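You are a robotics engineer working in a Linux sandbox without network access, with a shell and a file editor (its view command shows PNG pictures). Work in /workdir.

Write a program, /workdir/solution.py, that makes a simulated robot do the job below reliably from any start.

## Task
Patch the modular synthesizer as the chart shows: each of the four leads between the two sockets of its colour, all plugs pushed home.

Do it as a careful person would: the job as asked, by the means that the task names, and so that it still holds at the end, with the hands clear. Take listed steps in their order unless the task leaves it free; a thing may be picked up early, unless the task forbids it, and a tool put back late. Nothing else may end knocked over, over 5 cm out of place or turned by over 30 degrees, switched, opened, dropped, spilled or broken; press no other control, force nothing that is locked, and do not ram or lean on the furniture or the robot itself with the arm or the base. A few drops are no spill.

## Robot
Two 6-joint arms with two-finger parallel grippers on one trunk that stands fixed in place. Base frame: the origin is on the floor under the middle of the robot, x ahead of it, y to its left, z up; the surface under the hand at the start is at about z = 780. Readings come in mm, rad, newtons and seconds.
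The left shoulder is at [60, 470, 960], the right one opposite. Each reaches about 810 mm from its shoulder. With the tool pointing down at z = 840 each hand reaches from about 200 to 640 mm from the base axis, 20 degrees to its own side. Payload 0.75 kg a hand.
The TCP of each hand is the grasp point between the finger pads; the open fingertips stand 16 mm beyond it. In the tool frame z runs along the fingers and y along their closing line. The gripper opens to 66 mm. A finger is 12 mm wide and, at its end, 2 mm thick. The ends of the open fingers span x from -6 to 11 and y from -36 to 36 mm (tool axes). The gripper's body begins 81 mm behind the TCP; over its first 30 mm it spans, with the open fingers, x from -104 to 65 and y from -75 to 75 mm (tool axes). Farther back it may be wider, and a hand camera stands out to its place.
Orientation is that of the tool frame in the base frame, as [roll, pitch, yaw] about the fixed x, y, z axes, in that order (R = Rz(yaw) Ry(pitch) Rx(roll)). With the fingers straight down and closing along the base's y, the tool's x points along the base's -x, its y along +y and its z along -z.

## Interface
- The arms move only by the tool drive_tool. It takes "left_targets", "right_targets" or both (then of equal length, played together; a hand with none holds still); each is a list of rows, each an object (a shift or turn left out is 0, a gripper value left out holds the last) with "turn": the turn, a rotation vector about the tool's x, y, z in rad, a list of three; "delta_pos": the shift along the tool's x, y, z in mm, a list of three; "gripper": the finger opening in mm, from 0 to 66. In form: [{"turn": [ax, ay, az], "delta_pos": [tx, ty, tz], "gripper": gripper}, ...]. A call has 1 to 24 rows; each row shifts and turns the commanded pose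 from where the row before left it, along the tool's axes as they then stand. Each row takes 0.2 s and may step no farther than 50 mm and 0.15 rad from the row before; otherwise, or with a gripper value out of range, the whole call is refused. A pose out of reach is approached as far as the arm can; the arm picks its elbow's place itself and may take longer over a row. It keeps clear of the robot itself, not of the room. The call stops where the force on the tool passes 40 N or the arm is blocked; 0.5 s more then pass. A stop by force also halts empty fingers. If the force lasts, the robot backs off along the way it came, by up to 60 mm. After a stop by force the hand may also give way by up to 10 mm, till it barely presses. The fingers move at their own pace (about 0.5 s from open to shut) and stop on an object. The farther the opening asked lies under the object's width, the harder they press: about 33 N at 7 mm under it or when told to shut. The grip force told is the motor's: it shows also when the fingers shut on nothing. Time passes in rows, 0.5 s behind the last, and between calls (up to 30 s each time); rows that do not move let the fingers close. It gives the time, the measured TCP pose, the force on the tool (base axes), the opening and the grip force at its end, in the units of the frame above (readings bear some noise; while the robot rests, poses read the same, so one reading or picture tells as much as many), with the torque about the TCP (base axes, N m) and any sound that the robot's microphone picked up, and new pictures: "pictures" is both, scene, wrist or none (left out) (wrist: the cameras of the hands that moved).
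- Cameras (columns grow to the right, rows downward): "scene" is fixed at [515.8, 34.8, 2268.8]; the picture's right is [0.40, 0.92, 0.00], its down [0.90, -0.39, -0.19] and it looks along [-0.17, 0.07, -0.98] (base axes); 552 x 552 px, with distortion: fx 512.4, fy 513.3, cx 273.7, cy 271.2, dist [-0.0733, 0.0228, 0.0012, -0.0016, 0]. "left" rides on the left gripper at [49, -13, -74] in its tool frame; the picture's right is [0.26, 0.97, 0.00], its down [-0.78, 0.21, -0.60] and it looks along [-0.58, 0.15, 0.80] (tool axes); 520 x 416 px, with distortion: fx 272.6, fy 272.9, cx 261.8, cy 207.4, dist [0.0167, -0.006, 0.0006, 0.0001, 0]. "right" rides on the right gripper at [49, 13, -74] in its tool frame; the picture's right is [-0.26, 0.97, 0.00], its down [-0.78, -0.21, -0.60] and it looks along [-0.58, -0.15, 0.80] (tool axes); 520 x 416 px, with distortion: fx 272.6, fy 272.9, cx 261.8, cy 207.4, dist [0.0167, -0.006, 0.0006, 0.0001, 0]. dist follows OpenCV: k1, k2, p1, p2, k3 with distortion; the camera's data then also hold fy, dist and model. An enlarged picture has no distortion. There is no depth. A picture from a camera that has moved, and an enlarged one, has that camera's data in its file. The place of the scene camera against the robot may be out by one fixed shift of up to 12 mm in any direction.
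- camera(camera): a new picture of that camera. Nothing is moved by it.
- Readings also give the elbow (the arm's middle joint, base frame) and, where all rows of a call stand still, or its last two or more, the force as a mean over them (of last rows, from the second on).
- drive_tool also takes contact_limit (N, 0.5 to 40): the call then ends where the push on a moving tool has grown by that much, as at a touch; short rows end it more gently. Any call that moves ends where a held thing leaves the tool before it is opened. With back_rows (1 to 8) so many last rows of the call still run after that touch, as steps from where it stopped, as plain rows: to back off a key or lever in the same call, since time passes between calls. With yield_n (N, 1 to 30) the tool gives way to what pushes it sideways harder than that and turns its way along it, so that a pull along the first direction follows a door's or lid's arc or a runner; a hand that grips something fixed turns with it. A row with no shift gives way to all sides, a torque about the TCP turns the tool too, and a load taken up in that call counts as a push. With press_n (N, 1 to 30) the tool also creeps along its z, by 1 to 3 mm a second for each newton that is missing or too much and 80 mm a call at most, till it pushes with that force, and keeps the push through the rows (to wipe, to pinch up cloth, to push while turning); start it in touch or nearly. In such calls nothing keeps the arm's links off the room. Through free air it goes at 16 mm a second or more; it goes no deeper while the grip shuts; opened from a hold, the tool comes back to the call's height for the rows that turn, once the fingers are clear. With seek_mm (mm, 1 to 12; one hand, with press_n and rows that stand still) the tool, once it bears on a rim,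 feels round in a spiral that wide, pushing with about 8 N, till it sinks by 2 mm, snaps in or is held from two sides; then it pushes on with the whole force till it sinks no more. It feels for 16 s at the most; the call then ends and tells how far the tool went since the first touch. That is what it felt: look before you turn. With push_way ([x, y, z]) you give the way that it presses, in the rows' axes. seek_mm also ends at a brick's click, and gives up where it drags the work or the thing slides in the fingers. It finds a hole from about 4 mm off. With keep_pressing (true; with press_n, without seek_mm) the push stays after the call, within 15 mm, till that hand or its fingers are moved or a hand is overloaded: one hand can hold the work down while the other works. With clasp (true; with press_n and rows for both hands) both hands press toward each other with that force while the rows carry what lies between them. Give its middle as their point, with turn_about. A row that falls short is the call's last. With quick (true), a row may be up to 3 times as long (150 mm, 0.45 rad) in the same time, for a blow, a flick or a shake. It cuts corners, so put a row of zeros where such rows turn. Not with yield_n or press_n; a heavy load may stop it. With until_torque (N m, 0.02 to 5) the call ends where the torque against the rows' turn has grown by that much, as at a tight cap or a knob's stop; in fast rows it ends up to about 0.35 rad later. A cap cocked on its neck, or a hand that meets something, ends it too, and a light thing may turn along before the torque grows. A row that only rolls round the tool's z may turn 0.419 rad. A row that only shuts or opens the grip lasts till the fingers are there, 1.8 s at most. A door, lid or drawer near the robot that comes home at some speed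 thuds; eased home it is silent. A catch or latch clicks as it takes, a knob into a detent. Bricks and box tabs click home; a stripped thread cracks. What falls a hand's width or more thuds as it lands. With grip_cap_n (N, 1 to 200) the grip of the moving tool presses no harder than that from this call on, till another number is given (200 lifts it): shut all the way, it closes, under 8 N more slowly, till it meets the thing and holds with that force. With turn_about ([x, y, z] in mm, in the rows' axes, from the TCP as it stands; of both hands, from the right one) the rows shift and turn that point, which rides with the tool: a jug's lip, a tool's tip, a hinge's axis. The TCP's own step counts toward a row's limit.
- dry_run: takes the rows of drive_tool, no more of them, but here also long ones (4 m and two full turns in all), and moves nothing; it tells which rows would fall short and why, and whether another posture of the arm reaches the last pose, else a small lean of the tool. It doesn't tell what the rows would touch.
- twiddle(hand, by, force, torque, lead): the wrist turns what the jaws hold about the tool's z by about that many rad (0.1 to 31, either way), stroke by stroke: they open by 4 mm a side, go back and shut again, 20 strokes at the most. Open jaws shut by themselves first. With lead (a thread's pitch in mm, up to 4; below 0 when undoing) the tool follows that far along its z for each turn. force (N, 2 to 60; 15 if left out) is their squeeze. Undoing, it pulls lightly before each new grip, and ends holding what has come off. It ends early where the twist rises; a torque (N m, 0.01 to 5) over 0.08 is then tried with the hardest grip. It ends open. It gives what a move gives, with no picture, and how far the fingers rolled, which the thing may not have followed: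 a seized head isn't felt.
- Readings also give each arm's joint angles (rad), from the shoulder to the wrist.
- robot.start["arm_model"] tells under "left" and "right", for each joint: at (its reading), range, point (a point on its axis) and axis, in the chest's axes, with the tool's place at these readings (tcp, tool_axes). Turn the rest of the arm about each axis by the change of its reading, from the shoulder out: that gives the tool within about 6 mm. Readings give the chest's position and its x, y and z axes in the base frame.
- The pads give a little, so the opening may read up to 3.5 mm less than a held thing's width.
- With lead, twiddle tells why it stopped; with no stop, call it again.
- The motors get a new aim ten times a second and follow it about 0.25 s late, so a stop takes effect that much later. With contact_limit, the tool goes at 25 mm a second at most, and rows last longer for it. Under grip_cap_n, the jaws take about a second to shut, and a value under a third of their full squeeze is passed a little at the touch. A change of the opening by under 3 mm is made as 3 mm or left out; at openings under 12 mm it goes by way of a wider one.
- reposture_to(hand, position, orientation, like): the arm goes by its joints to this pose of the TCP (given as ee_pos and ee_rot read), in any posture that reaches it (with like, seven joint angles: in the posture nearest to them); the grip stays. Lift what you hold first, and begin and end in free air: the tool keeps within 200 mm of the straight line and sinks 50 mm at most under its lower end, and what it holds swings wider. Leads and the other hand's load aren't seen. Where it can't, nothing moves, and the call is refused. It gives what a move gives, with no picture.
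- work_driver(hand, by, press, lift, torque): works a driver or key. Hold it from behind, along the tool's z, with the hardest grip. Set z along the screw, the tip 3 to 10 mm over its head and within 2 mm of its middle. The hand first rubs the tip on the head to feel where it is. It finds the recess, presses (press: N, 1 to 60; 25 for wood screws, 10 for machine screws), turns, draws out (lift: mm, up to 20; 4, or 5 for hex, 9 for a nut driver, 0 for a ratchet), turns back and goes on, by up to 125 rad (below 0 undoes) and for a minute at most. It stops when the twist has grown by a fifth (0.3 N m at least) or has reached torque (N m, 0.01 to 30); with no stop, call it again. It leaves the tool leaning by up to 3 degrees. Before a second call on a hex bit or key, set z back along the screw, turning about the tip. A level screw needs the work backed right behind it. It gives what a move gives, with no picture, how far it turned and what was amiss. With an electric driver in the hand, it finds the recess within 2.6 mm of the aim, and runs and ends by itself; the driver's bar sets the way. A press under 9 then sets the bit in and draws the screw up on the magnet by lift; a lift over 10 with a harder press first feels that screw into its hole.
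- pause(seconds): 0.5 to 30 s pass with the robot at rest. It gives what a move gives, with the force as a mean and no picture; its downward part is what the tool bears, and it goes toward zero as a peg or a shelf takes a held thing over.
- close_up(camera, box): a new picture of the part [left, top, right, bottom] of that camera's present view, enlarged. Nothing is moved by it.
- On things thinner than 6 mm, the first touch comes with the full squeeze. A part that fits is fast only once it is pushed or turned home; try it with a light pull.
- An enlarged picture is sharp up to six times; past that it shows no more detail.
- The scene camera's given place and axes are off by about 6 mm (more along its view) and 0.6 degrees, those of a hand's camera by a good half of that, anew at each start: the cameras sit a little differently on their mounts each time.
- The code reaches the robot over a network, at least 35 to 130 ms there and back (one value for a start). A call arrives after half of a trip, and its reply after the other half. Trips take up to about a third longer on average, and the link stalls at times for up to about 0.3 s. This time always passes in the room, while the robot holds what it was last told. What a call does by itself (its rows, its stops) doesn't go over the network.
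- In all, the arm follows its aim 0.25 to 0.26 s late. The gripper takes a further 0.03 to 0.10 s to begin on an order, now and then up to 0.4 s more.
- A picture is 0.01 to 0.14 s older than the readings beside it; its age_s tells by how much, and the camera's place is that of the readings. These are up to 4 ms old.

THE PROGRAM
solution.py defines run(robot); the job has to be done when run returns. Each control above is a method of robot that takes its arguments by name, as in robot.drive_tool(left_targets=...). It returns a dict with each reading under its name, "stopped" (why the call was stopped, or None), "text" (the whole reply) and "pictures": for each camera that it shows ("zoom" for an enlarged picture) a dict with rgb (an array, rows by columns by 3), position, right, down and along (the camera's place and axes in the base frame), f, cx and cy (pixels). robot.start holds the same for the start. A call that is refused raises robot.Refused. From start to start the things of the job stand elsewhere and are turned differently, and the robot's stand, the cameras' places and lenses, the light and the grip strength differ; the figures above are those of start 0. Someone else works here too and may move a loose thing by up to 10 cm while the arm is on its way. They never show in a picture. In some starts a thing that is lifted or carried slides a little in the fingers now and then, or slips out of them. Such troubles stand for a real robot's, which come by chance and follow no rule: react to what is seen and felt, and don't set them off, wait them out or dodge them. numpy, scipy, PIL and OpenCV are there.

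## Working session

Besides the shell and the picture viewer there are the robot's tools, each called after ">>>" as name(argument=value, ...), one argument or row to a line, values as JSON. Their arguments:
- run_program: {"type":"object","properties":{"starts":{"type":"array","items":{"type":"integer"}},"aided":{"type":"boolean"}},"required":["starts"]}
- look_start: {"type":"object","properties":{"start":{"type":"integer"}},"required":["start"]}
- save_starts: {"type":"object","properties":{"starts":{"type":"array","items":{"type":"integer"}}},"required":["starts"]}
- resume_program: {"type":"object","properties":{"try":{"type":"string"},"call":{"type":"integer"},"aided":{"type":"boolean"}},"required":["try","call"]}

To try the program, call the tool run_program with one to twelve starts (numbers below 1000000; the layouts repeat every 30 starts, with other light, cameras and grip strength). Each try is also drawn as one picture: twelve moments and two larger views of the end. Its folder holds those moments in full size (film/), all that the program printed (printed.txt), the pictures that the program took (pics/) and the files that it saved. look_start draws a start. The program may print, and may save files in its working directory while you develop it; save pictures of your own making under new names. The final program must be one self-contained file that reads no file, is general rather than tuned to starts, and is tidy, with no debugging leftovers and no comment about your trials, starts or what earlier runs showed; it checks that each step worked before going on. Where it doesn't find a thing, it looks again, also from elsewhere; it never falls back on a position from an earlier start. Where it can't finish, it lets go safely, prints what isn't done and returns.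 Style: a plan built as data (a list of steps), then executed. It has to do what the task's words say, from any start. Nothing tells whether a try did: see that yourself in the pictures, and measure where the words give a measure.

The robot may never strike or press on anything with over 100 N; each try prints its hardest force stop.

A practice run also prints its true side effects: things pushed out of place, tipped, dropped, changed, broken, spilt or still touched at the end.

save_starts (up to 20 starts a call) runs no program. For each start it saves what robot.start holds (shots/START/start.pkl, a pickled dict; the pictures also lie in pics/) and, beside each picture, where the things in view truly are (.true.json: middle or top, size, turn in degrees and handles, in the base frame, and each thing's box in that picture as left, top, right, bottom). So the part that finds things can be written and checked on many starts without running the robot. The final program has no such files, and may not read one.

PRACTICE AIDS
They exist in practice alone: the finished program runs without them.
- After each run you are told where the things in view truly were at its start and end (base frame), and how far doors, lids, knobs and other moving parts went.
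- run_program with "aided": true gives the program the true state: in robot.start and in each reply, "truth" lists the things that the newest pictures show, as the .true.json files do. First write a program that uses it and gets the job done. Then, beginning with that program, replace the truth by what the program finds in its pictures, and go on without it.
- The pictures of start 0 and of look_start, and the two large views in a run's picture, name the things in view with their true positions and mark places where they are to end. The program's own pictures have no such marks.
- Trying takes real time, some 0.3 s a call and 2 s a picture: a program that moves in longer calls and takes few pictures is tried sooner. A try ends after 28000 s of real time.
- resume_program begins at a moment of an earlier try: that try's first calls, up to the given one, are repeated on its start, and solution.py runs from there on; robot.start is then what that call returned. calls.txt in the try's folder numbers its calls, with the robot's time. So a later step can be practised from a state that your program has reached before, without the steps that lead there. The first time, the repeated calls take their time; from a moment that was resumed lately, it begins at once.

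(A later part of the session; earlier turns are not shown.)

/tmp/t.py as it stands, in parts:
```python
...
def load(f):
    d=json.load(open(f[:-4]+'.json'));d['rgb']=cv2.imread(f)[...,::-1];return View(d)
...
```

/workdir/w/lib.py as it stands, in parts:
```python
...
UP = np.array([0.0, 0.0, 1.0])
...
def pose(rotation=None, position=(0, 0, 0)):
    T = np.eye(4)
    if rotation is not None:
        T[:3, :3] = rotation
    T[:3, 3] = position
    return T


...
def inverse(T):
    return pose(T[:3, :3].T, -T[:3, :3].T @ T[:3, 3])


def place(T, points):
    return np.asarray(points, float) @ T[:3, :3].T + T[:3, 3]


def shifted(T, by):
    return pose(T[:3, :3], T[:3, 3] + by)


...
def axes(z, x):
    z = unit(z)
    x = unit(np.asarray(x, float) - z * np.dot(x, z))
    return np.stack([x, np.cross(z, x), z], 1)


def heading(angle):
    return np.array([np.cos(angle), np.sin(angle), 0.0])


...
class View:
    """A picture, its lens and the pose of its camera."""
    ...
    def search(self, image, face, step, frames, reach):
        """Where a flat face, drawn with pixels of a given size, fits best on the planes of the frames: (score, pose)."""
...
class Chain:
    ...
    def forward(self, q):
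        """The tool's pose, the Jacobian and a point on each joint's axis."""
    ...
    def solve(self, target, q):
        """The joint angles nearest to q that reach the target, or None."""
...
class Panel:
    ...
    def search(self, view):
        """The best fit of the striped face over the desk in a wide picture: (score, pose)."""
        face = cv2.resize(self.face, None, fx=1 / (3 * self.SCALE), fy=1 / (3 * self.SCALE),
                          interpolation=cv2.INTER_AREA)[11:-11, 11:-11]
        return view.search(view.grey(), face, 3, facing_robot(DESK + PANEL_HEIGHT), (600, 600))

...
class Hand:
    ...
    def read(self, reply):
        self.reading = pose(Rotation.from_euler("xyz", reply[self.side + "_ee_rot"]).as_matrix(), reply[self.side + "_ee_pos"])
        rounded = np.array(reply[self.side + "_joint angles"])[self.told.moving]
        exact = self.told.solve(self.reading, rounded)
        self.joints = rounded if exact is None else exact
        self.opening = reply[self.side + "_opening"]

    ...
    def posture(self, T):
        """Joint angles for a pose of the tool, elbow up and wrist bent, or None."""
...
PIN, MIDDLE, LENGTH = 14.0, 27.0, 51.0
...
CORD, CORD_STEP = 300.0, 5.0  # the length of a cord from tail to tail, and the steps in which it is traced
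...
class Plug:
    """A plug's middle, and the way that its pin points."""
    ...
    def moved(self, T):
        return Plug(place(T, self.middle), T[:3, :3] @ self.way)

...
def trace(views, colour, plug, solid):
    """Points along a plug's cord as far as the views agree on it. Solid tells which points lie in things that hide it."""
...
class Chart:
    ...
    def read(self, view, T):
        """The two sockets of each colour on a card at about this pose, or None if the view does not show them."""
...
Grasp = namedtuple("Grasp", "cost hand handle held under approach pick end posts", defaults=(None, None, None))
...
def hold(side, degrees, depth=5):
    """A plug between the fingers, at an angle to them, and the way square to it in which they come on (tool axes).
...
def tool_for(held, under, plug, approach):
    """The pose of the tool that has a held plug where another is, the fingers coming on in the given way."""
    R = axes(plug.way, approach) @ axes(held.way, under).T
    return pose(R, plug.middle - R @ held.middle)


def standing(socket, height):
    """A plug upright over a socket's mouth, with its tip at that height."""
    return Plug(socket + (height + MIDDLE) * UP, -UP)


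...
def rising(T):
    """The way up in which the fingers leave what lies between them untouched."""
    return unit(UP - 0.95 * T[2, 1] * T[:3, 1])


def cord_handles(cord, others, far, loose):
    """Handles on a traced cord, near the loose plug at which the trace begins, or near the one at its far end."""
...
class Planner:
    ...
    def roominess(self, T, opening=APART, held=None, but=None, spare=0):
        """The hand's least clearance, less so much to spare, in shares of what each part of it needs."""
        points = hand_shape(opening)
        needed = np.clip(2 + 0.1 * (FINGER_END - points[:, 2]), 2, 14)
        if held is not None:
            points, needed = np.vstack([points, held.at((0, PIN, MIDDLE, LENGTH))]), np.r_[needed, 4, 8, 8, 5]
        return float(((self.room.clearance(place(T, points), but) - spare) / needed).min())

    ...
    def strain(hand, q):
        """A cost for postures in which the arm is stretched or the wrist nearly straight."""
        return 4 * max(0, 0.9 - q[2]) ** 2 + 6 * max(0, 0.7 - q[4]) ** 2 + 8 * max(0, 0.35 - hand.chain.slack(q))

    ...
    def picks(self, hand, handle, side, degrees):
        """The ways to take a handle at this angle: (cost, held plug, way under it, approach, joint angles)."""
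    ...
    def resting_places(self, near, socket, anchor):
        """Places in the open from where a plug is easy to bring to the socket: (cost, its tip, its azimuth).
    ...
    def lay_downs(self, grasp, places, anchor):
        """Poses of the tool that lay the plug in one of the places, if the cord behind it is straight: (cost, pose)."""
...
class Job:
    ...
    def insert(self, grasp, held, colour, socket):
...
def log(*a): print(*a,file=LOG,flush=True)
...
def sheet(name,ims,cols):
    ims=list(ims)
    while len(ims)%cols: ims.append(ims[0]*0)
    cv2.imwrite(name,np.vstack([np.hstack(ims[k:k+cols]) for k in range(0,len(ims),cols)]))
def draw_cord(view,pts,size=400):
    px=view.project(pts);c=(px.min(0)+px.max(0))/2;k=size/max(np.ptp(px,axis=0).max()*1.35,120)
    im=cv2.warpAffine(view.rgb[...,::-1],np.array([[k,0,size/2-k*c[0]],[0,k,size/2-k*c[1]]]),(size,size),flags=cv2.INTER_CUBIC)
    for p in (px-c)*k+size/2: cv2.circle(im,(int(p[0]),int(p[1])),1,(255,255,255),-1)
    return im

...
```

View /tmp/a.png

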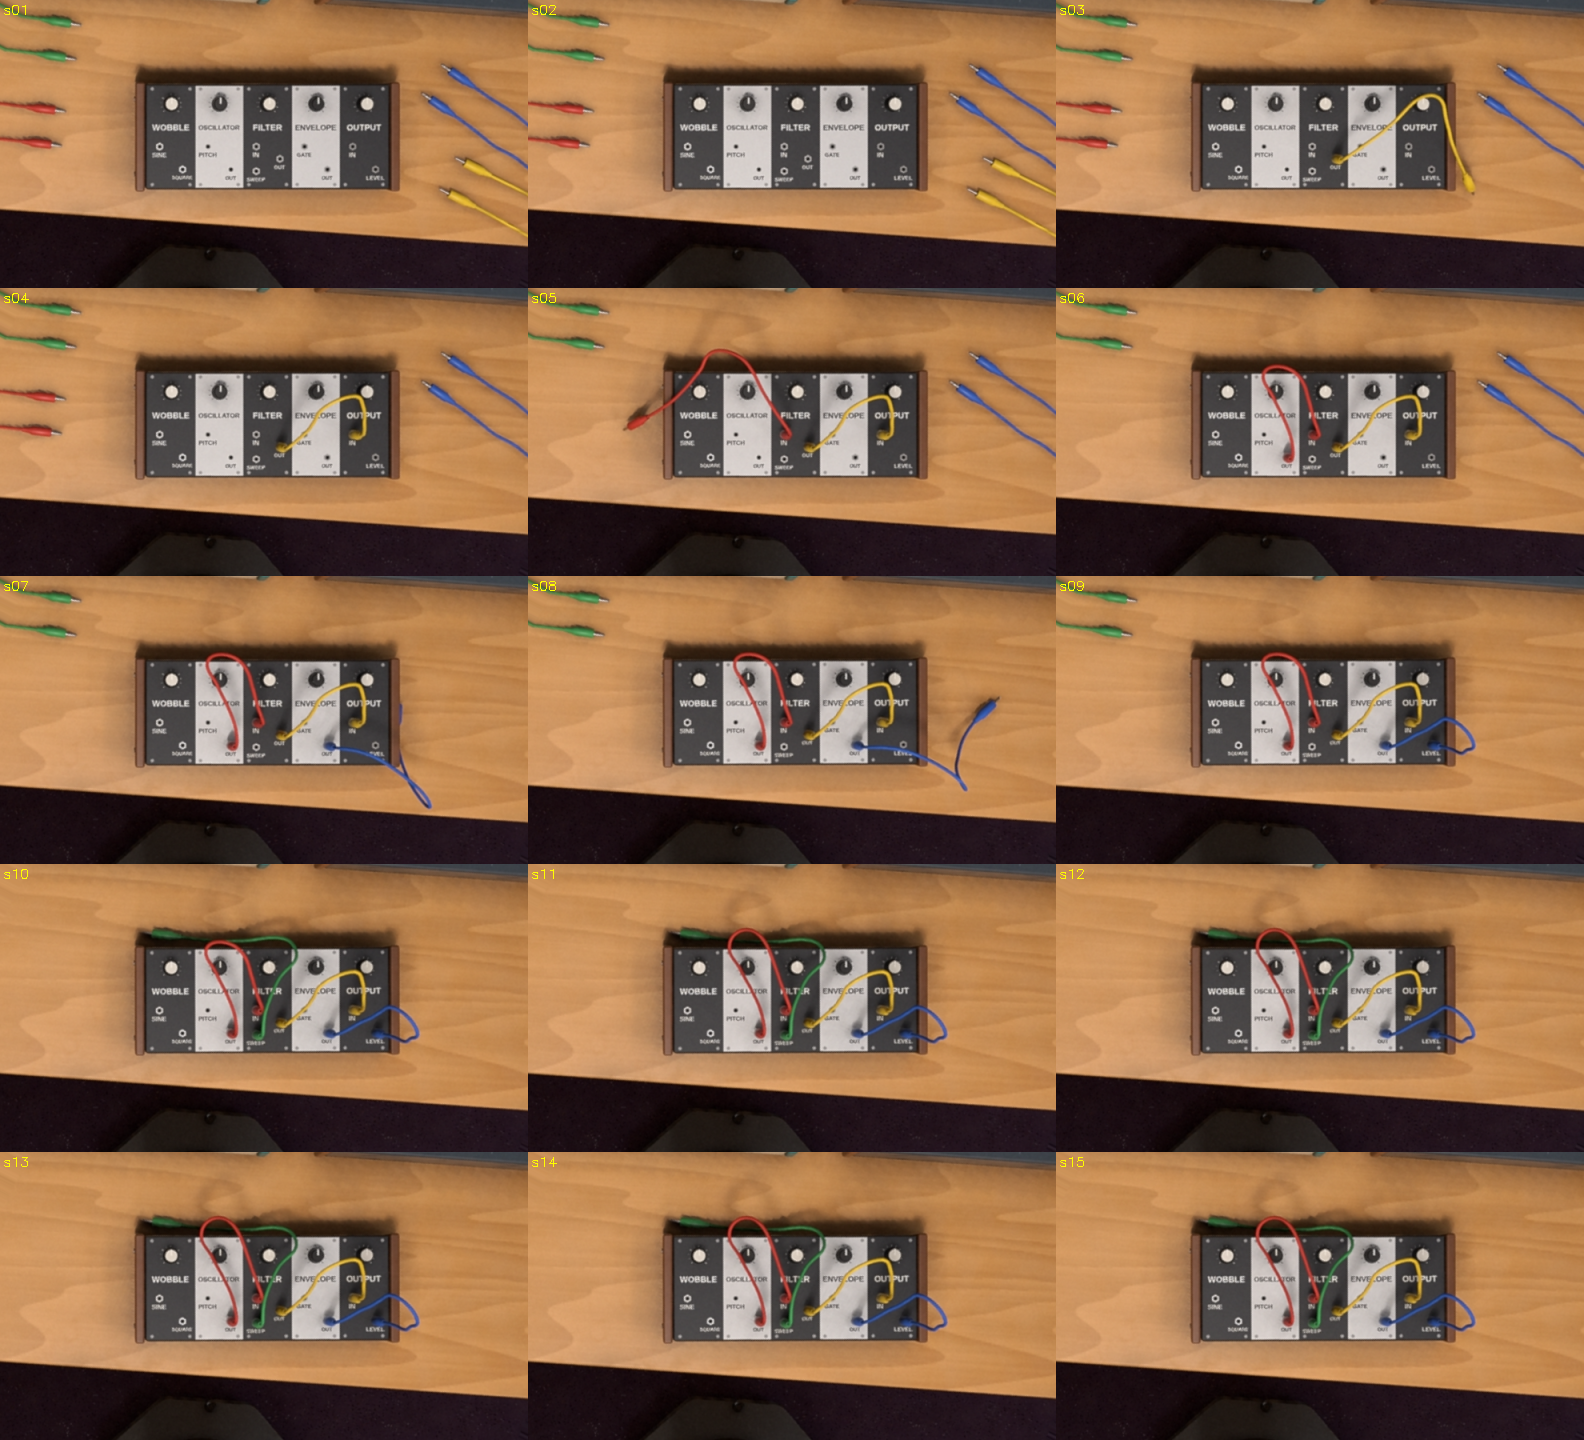

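```bash
cd /tmp; cat > /workdir/w/rear.py <<'E'
import sys;sys.path.insert(0,'/workdir/w')
import lib
from lib import *
import time
job=pickle.load(open('/workdir/runs/059_start237/job0664.pkl','rb'));P=job.planner;P.picked=[];P.laid=[]
plug=Plug([-125.1,82.2,-45],[-.99,.13,0]).moved(job.panel.pose);print(plug.middle,plug.way)
hand=job.hands[0];lowest = axes(plug.way, -UP + 1e-3)
for op in (24,19,16):
  res=[]
  for side,deg,roll,depth in itertools.product((1,-1),(30,38,45,52,60,75,90),range(-45,46,5),(6.5,4.5,3)):
    held,under=hold(side,deg,depth);T=tool_for(held,under,plug,lowest@heading(np.radians(roll)))
    r=min(P.roominess(shifted(T,l*rising(T)),op) for l in (2.5,30))
    if r>-.5:
        q=hand.posture(T);res.append((round(r,2),side,deg,roll,depth,q is not None, None if q is None else round(P.strain(hand,q),1)))
  res.sort(reverse=True);print(op,res[:4]);print('   reach',[r for r in res if r[5]][:6])
anchor=job.anchor('green');pl=P.resting_places(anchor,'wobble sine',anchor);print(len(pl),[(round(c,1),place(inverse(job.panel.pose),t).round()) for c,t,a in sorted(pl,key=cost_of)[:4]])
E
python /workdir/w/rear.py; cd /workdir; d=runs/059_start237; grep -a -n -E "STEP|  fit .*find|trace .* green" $d/log.txt | sed -n '/call 579/,/call 723/p' | cut -c1-150; grep -a -E "  fit " $d/log.txt | tail -12 | cut -c1-150
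```

```text
[549.3  154.05 785.  ] [0.08 1.   0.  ]
24 [(-0.14, -1, 75, 20, 3, False, None), (-0.34, -1, 90, 15, 3, False, None), (-0.37, 1, 90, 20, 3, False, None), (-0.37, 1, 75, 20, 3, False, None)]
   reach []
19 [(0.09, -1, 90, 15, 3, False, None), (0.04, 1, 90, 15, 3, False, None), (0.02, -1, 90, 15, 4.5, False, None), (-0.02, -1, 75, 20, 3, False, None)]
   reach []
16 [(0.35, -1, 90, 15, 3, False, None), (0.3, 1, 90, 15, 3, False, None), (0.25, -1, 90, 15, 4.5, False, None), (0.23, 1, 90, 15, 4.5, False, None)]
   reach []
45 [(np.float64(0.4), array([-277.,    5.,  -44.])), (np.float64(0.4), array([-277.,  -40.,  -44.])), (np.float64(0.7), array([-247.,  -40.,  -44.])), (np.float64(0.9), array([-272.,  -25.,  -44.]))]
471:STEP green wobble sine call 579
480:  fit 90 find green [-127.4   83.4  -39. ] [-0.99  0.14 -0.09] moved [ 0.14  0.32 -2.54] 11.8 deg [0.83 0.9  0.  ]
483:  trace 92 green 69
492:STEP green wobble sine call 630
501:  fit 97 find green [-125.1   82.2  -46.2] [-0.99  0.13 -0.03] moved [-1.66  1.03  1.29] 14.2 deg [0.83 0.8  0.61]
502:  trace 98 green 70
506:  trace 99 green 70
510:STEP green wobble sine call 664
519:  fit 104 find green [-126.7   83.2  -40.9] [-0.99  0.14 -0.04] moved [-0.34  0.84  0.9 ] 14.3 deg [0.83 0.82 0.  ]
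532:  trace 116 green 69
536:STEP green wobble sine call 723
  fit 203 sightlines green [-126.3   83.1  -45.8] [-0.86  0.14 -0.49] moved [-0.86  0.71 -0.06] 1.7 deg [0.84]
  fit 204 find green [-126.9   83.2  -40.8] [-0.99  0.14 -0.02] moved [-0.4   1.39  0.99] 15.4 deg [0.85 0.88 0.  ]
  fit 205 sightlines green [-126.3   83.2  -49.5] [-0.84  0.14 -0.52] moved [-0.21 -0.85  0.02] 1.9 deg [0.87]
  fit 206 sightlines green [-69.9 318.1 -46.1] [ 0.52 -0.8   0.29] moved [0.33 1.07 0.18] 3.0 deg [0.17]
  fit 207 sightlines green [-33.1 302.8 -47.5] [ 0.94  0.02 -0.35] moved [0.83 0.63 0.2 ] 3.3 deg [0.12]
  fit 208 sightlines green [-90.3 341.2 -46.3] [ 0.67 -0.68  0.3 ] moved [-0.18  1.06 -0.16] 4.4 deg [0.23]
  fit 209 sightlines green [-23.6 204.9 -41.2] [-0.71 -0.16 -0.69] moved [0.21 1.24 2.04] 5.7 deg [0.03]
  fit 210 sightlines green [-161.3  318.2  -50.7] [-0.96 -0.19 -0.22] moved [-0.25 -0.74 -1.66] 12.1 deg [0.05]
  fit 211 sightlines green [-132.3  349.7  -52.7] [ 0.16  0.91 -0.39] moved [-1.48  0.44 -2.21] 22.5 deg [0.14]
  fit 212 sightlines green [-14.2 187.7 -48. ] [ 0.32 -0.9  -0.28] moved [0.18 0.08 0.24] 3.2 deg [0.08]
  fit 213 sightlines green [-27.1 265.1 -48. ] [-0.59 -0.3  -0.75] moved [0.07 0.5  0.77] 3.9 deg [0.03]
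  fit 214 sightlines green [-156.2  298.9  -47.1] [0.96 0.07 0.27] moved [-1.5   0.46 -0.63] 5.1 deg [0.08]
```

```bash
cd /tmp; cat > /workdir/w/rear2.py <<'E'
import sys;sys.path.insert(0,'/workdir/w')
import lib
from lib import *
import time,glob,json,os
d='/workdir/runs/059_start237'
job=pickle.load(open(d+'/job0723.pkl','rb'));P=job.planner;P.picked=[];P.laid=[]
fs=sorted(glob.glob(d+'/pics/*.png'),key=lambda f:int(os.path.basename(f).split('_')[0]))
sc=[k for k,f in enumerate(fs) if 'scene' in f];print(len(sc))
k=sc[-6];views=[]
for f in fs[k-5:k]:
    j=json.load(open(f[:-3]+'json'));j['rgb']=cv2.imread(f)[...,::-1];v=View(j)
    if v.pose[2,3]>1800: v.pose=job.scene.pose
    else:
        best=[]
        for h in job.hands:
            T=v.pose@inverse(h.given_mount);q=h.posture(T)
            if q is not None:
                q=h.told.solve(T,q);best.append((-h.sign*T[1,3],h,q))
        _,h,q=min(best,key=cost_of);T=h.chain.forward(q)[0];v.pose=T@h.mount;v.fingers=[(T,50)]
    views.append(v)
anchor=job.anchor('green');start=standing(anchor,-PIN);cord=trace(views,'green',start,job.room.solid)
sheet('/tmp/a.png',[draw_cord(v,cord,320) for v in views],5);pickle.dump((job,cord),open('/tmp/rear.pkl','wb'))
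I=inverse(job.panel.pose);pl=P.resting_places(anchor,'wobble sine',anchor)
for h in cord_handles(cord,job.room.cords,True,None):
    c=sorted((p[0],hand.side[0],s,dg) for hand in job.hands for s in (-1,1) for dg in (30,45,60,75,90) for p in P.picks(hand,h,s,dg))
    held,under=hold(1,75);g=Grasp(0,None,h,held,under,None)
    print(h.behind,place(I,h.plug.middle).round(),h.plug.way,len(c),[('%.1f'%x[0],*x[1:]) for x in c[:3]],'ends',len(P.lay_downs(g,pl,anchor)))
E
python /workdir/w/rear2.py
```

```text
22
164.0 [25. 70.  5.] [ 0.39  0.56 -0.73] 0 [] ends 24
149.0 [15. 75. -6.] [ 0.17  0.74 -0.65] 0 [] ends 30
134.0 [  3.  76. -14.] [-0.03  0.85 -0.53] 0 [] ends 30
119.0 [-10.  75. -21.] [-0.17  0.88 -0.45] 0 [] ends 30
104.0 [-23.  74. -28.] [ 0.02  0.88 -0.48] 0 [] ends 30
89.0 [-36.  75. -35.] [-0.08  0.91 -0.41] 0 [] ends 30
74.0 [-50.  74. -40.] [-0.07  0.98 -0.21] 0 [] ends 30
59.0 [-65.  74. -42.] [0.12 0.99 0.09] 0 [] ends 30
44.0 [-79.  78. -39.] [0.05 1.   0.06] 0 [] ends 30
```

View /tmp/a.png

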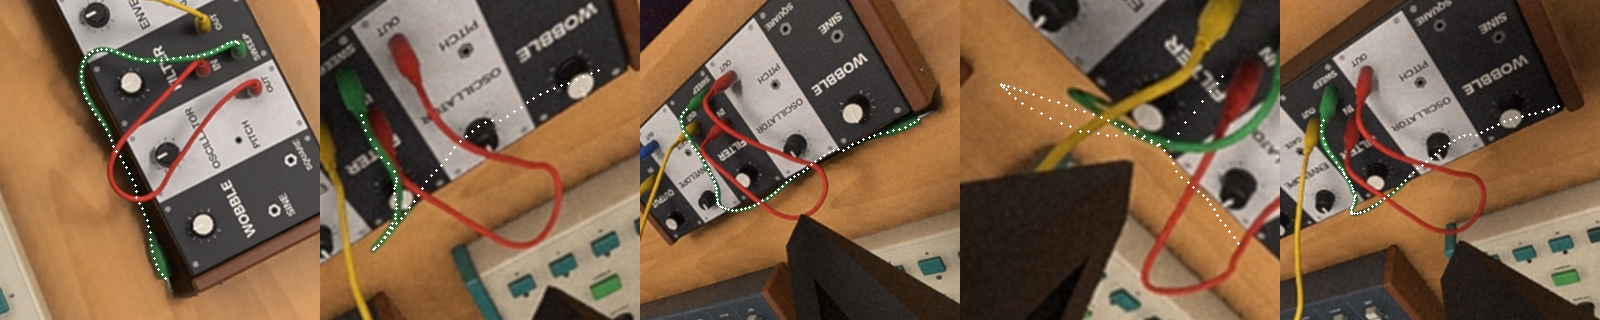

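```bash
cd /tmp; cat > /workdir/w/land.py <<'E'
import glob,re,os
num=lambda l:[float(x) for x in re.findall(r'-?\d+\.?\d*',l)]
out=[]
for d in sorted(glob.glob('/workdir/runs/0[345]*_start*/log.txt')):
    r=int(d.split('/')[-2][:3])
    if r not in (39,45,47,49,59): continue
    L=open(d,errors='ignore').read().split('\n');steps=[]
    for l in L:
        if l.startswith('STEP'): steps.append([l])
        elif steps: steps[-1].append(l)
    seen={}
    for k,s in enumerate(steps):
        w=s[0].split()
        if len(w)<6 or w[1]=='reseat': continue
        key=(w[2],w[3])
        if w[1] not in seen: seen[w[1]]=[key,None,False]
        e=seen[w[1]]
        if key==e[0]:
            gi=[i for i,l in enumerate(s) if l.startswith(' GRASP')]
            if gi:
                f=[num(l) for l in s[max(0,gi[-1]-2):gi[-1]] if l.startswith(' FOUND')];m=re.search(r'plug (\d) (\w+)',s[gi[-1]]);p=int(m[1])
                if len(f)==2: e[1]=(f[p][:2],f[1-p][:2],m[2],re.search(r'az (-?\d+)',s[gi[-1]])[1])
        elif not e[2] and e[1]:
            e[2]=True
            f=[num(l)[:3] if 'FOUND' in l else num(l)[1:4] for l in s if l.startswith((' FOUND',' CORD'))]
            n=sum(l.startswith((' SHIFT c',' TROUBLE')) for t in steps[k:] if t[0].split()[1:4]==w[1:4] for l in t)
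            if f: out.append((e[1][1][1],d.split('/')[-2],w[1],e[0][1],[int(x) for x in e[1][0]],[int(x) for x in e[1][1]],e[1][2],e[1][3],'->',[int(x) for x in f[0]],n))
print(len(out))
for o in sorted(out,reverse=True)[:26]: print(*o[1:])
print('rear landings');[print(*o[1:]) for o in out if o[-2][1]>55 and abs(o[-2][0])<185]
E
python /workdir/w/land.py
```

```text
193
059_start237 green sweep [-256, 145] [-263, 101] B45 12 -> [-141, 85, -35] 8
049_start27 green sweep [-256, 144] [-263, 101] B52 12 -> [-176, 6, -27] 0
049_start21 blue out [225, 144] [225, 100] A52 -24 -> [178, 62, -36] 1
059_start231 blue out [225, 144] [225, 100] A52 -24 -> [178, 55, -33] 1
059_start228 blue out [201, 140] [209, 97] B60 -36 -> [170, 64, -44] 1
039_start18 blue out [201, 140] [209, 96] B60 -36 -> [171, 59, -49] 1
059_start222 blue out [217, 129] [204, 87] A52 -36 -> [169, 68, -45] 1
039_start12 blue out [208, 129] [203, 87] A60 -12 -> [167, 32, -52] 1
039_start35 green sweep [-221, 127] [-216, 83] B52 -24 -> [-170, 39, -27] 0
047_start155 green sweep [-221, 127] [-216, 83] B52 -24 -> [-169, 45, -28] 0
049_start26 green sweep [-215, 125] [-219, 81] B60 -0 -> [-177, 18, -27] 0
059_start236 green sweep [-216, 125] [-220, 81] B60 -0 -> [-177, 21, -26] 0
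059_start250 blue out [219, 122] [208, 80] A52 -24 -> [170, 27, -37] 1
049_start23 green sweep [-222, 115] [-231, 72] B60 -12 -> [-177, 26, -27] 0
059_start222 green sweep [-234, 111] [-221, 69] A52 36 -> [-174, 28, -27] 0
039_start12 green sweep [-235, 111] [-221, 69] A52 36 -> [-174, 24, -27] 0
059_start225 blue out [255, 111] [250, 68] B60 -12 -> [190, 18, -33] 2
045_start64 blue out [234, 110] [233, 66] A60 -24 -> [171, 11, -52] 1
059_start250 green sweep [-248, 102] [-262, 61] B60 -24 -> [-177, 6, -26] 0
059_start236 blue out [217, 102] [223, 59] B60 -24 -> [170, 0, -36] 1
049_start26 blue out [217, 102] [224, 59] A52 -24 -> [174, 13, -47] 1
047_start159 blue out [243, 99] [247, 55] A52 -48 -> [198, 14, -40] 0
045_start159 blue out [242, 99] [247, 55] A52 84 -> [194, 20, -29] 0
049_start20 blue out [260, 74] [286, 39] B52 -24 -> [227, 22, -36] 0
059_start237 blue out [250, 75] [225, 39] A52 -24 -> [173, 11, -42] 1
059_start230 blue out [260, 74] [286, 39] B52 -24 -> [223, 26, -35] 0
rear landings
039_start18 blue out [201, 140] [209, 96] B60 -36 -> [171, 59, -49] 1
049_start21 blue out [225, 144] [225, 100] A52 -24 -> [178, 62, -36] 1
059_start222 blue out [217, 129] [204, 87] A52 -36 -> [169, 68, -45] 1
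059_start228 blue out [201, 140] [209, 97] B60 -36 -> [170, 64, -44] 1
059_start237 green sweep [-256, 145] [-263, 101] B45 12 -> [-141, 85, -35] 8
```

```bash
cd /workdir; ls; wc -l src/*; ls w | head -100
```

```text
pics
runs
shots
solution.py
src
start0
w
   201 src/a_geom.py
   138 src/b_panel.py
   294 src/c_hand.py
   244 src/d_plug.py
   164 src/e_room.py
   437 src/f_plan.py
   641 src/g_job.py
  2119 total
__pycache__
a.png
b.png
ba.py
base.py
bench.py
ch.py
ch2.py
col.py
dev1.py
dev2.py
dev3.py
dv.py
ed.py
edge.py
edge2.py
ends.py
exp.py
full.py
gear.py
gm.py
gm2.py
hoist.py
hoist2.py
hooks.py
kin.py
land.py
land2.py
lay.py
lib.py
lib0.py
lib_old.py
log.txt
m0.png
m1.png
mk.sh
mont.py
near.py
pk.py
push.py
rear.py
rear2.py
res.py
s.sh
show.sh
src_027
src_028
src_029
src_031
src_033
src_038
src_039
src_040
src_047
src_049
src_054
src_058
stats.py
summ.py
t.png
t1.py
t10.py
t11.py
t12.py
t13.py
t14.py
t15.py
t16.py
t2.py
t3.py
t4.py
t5.py
t6.py
t7.py
t8.py
t9.py
t_hang.py
tidy_054.py
```

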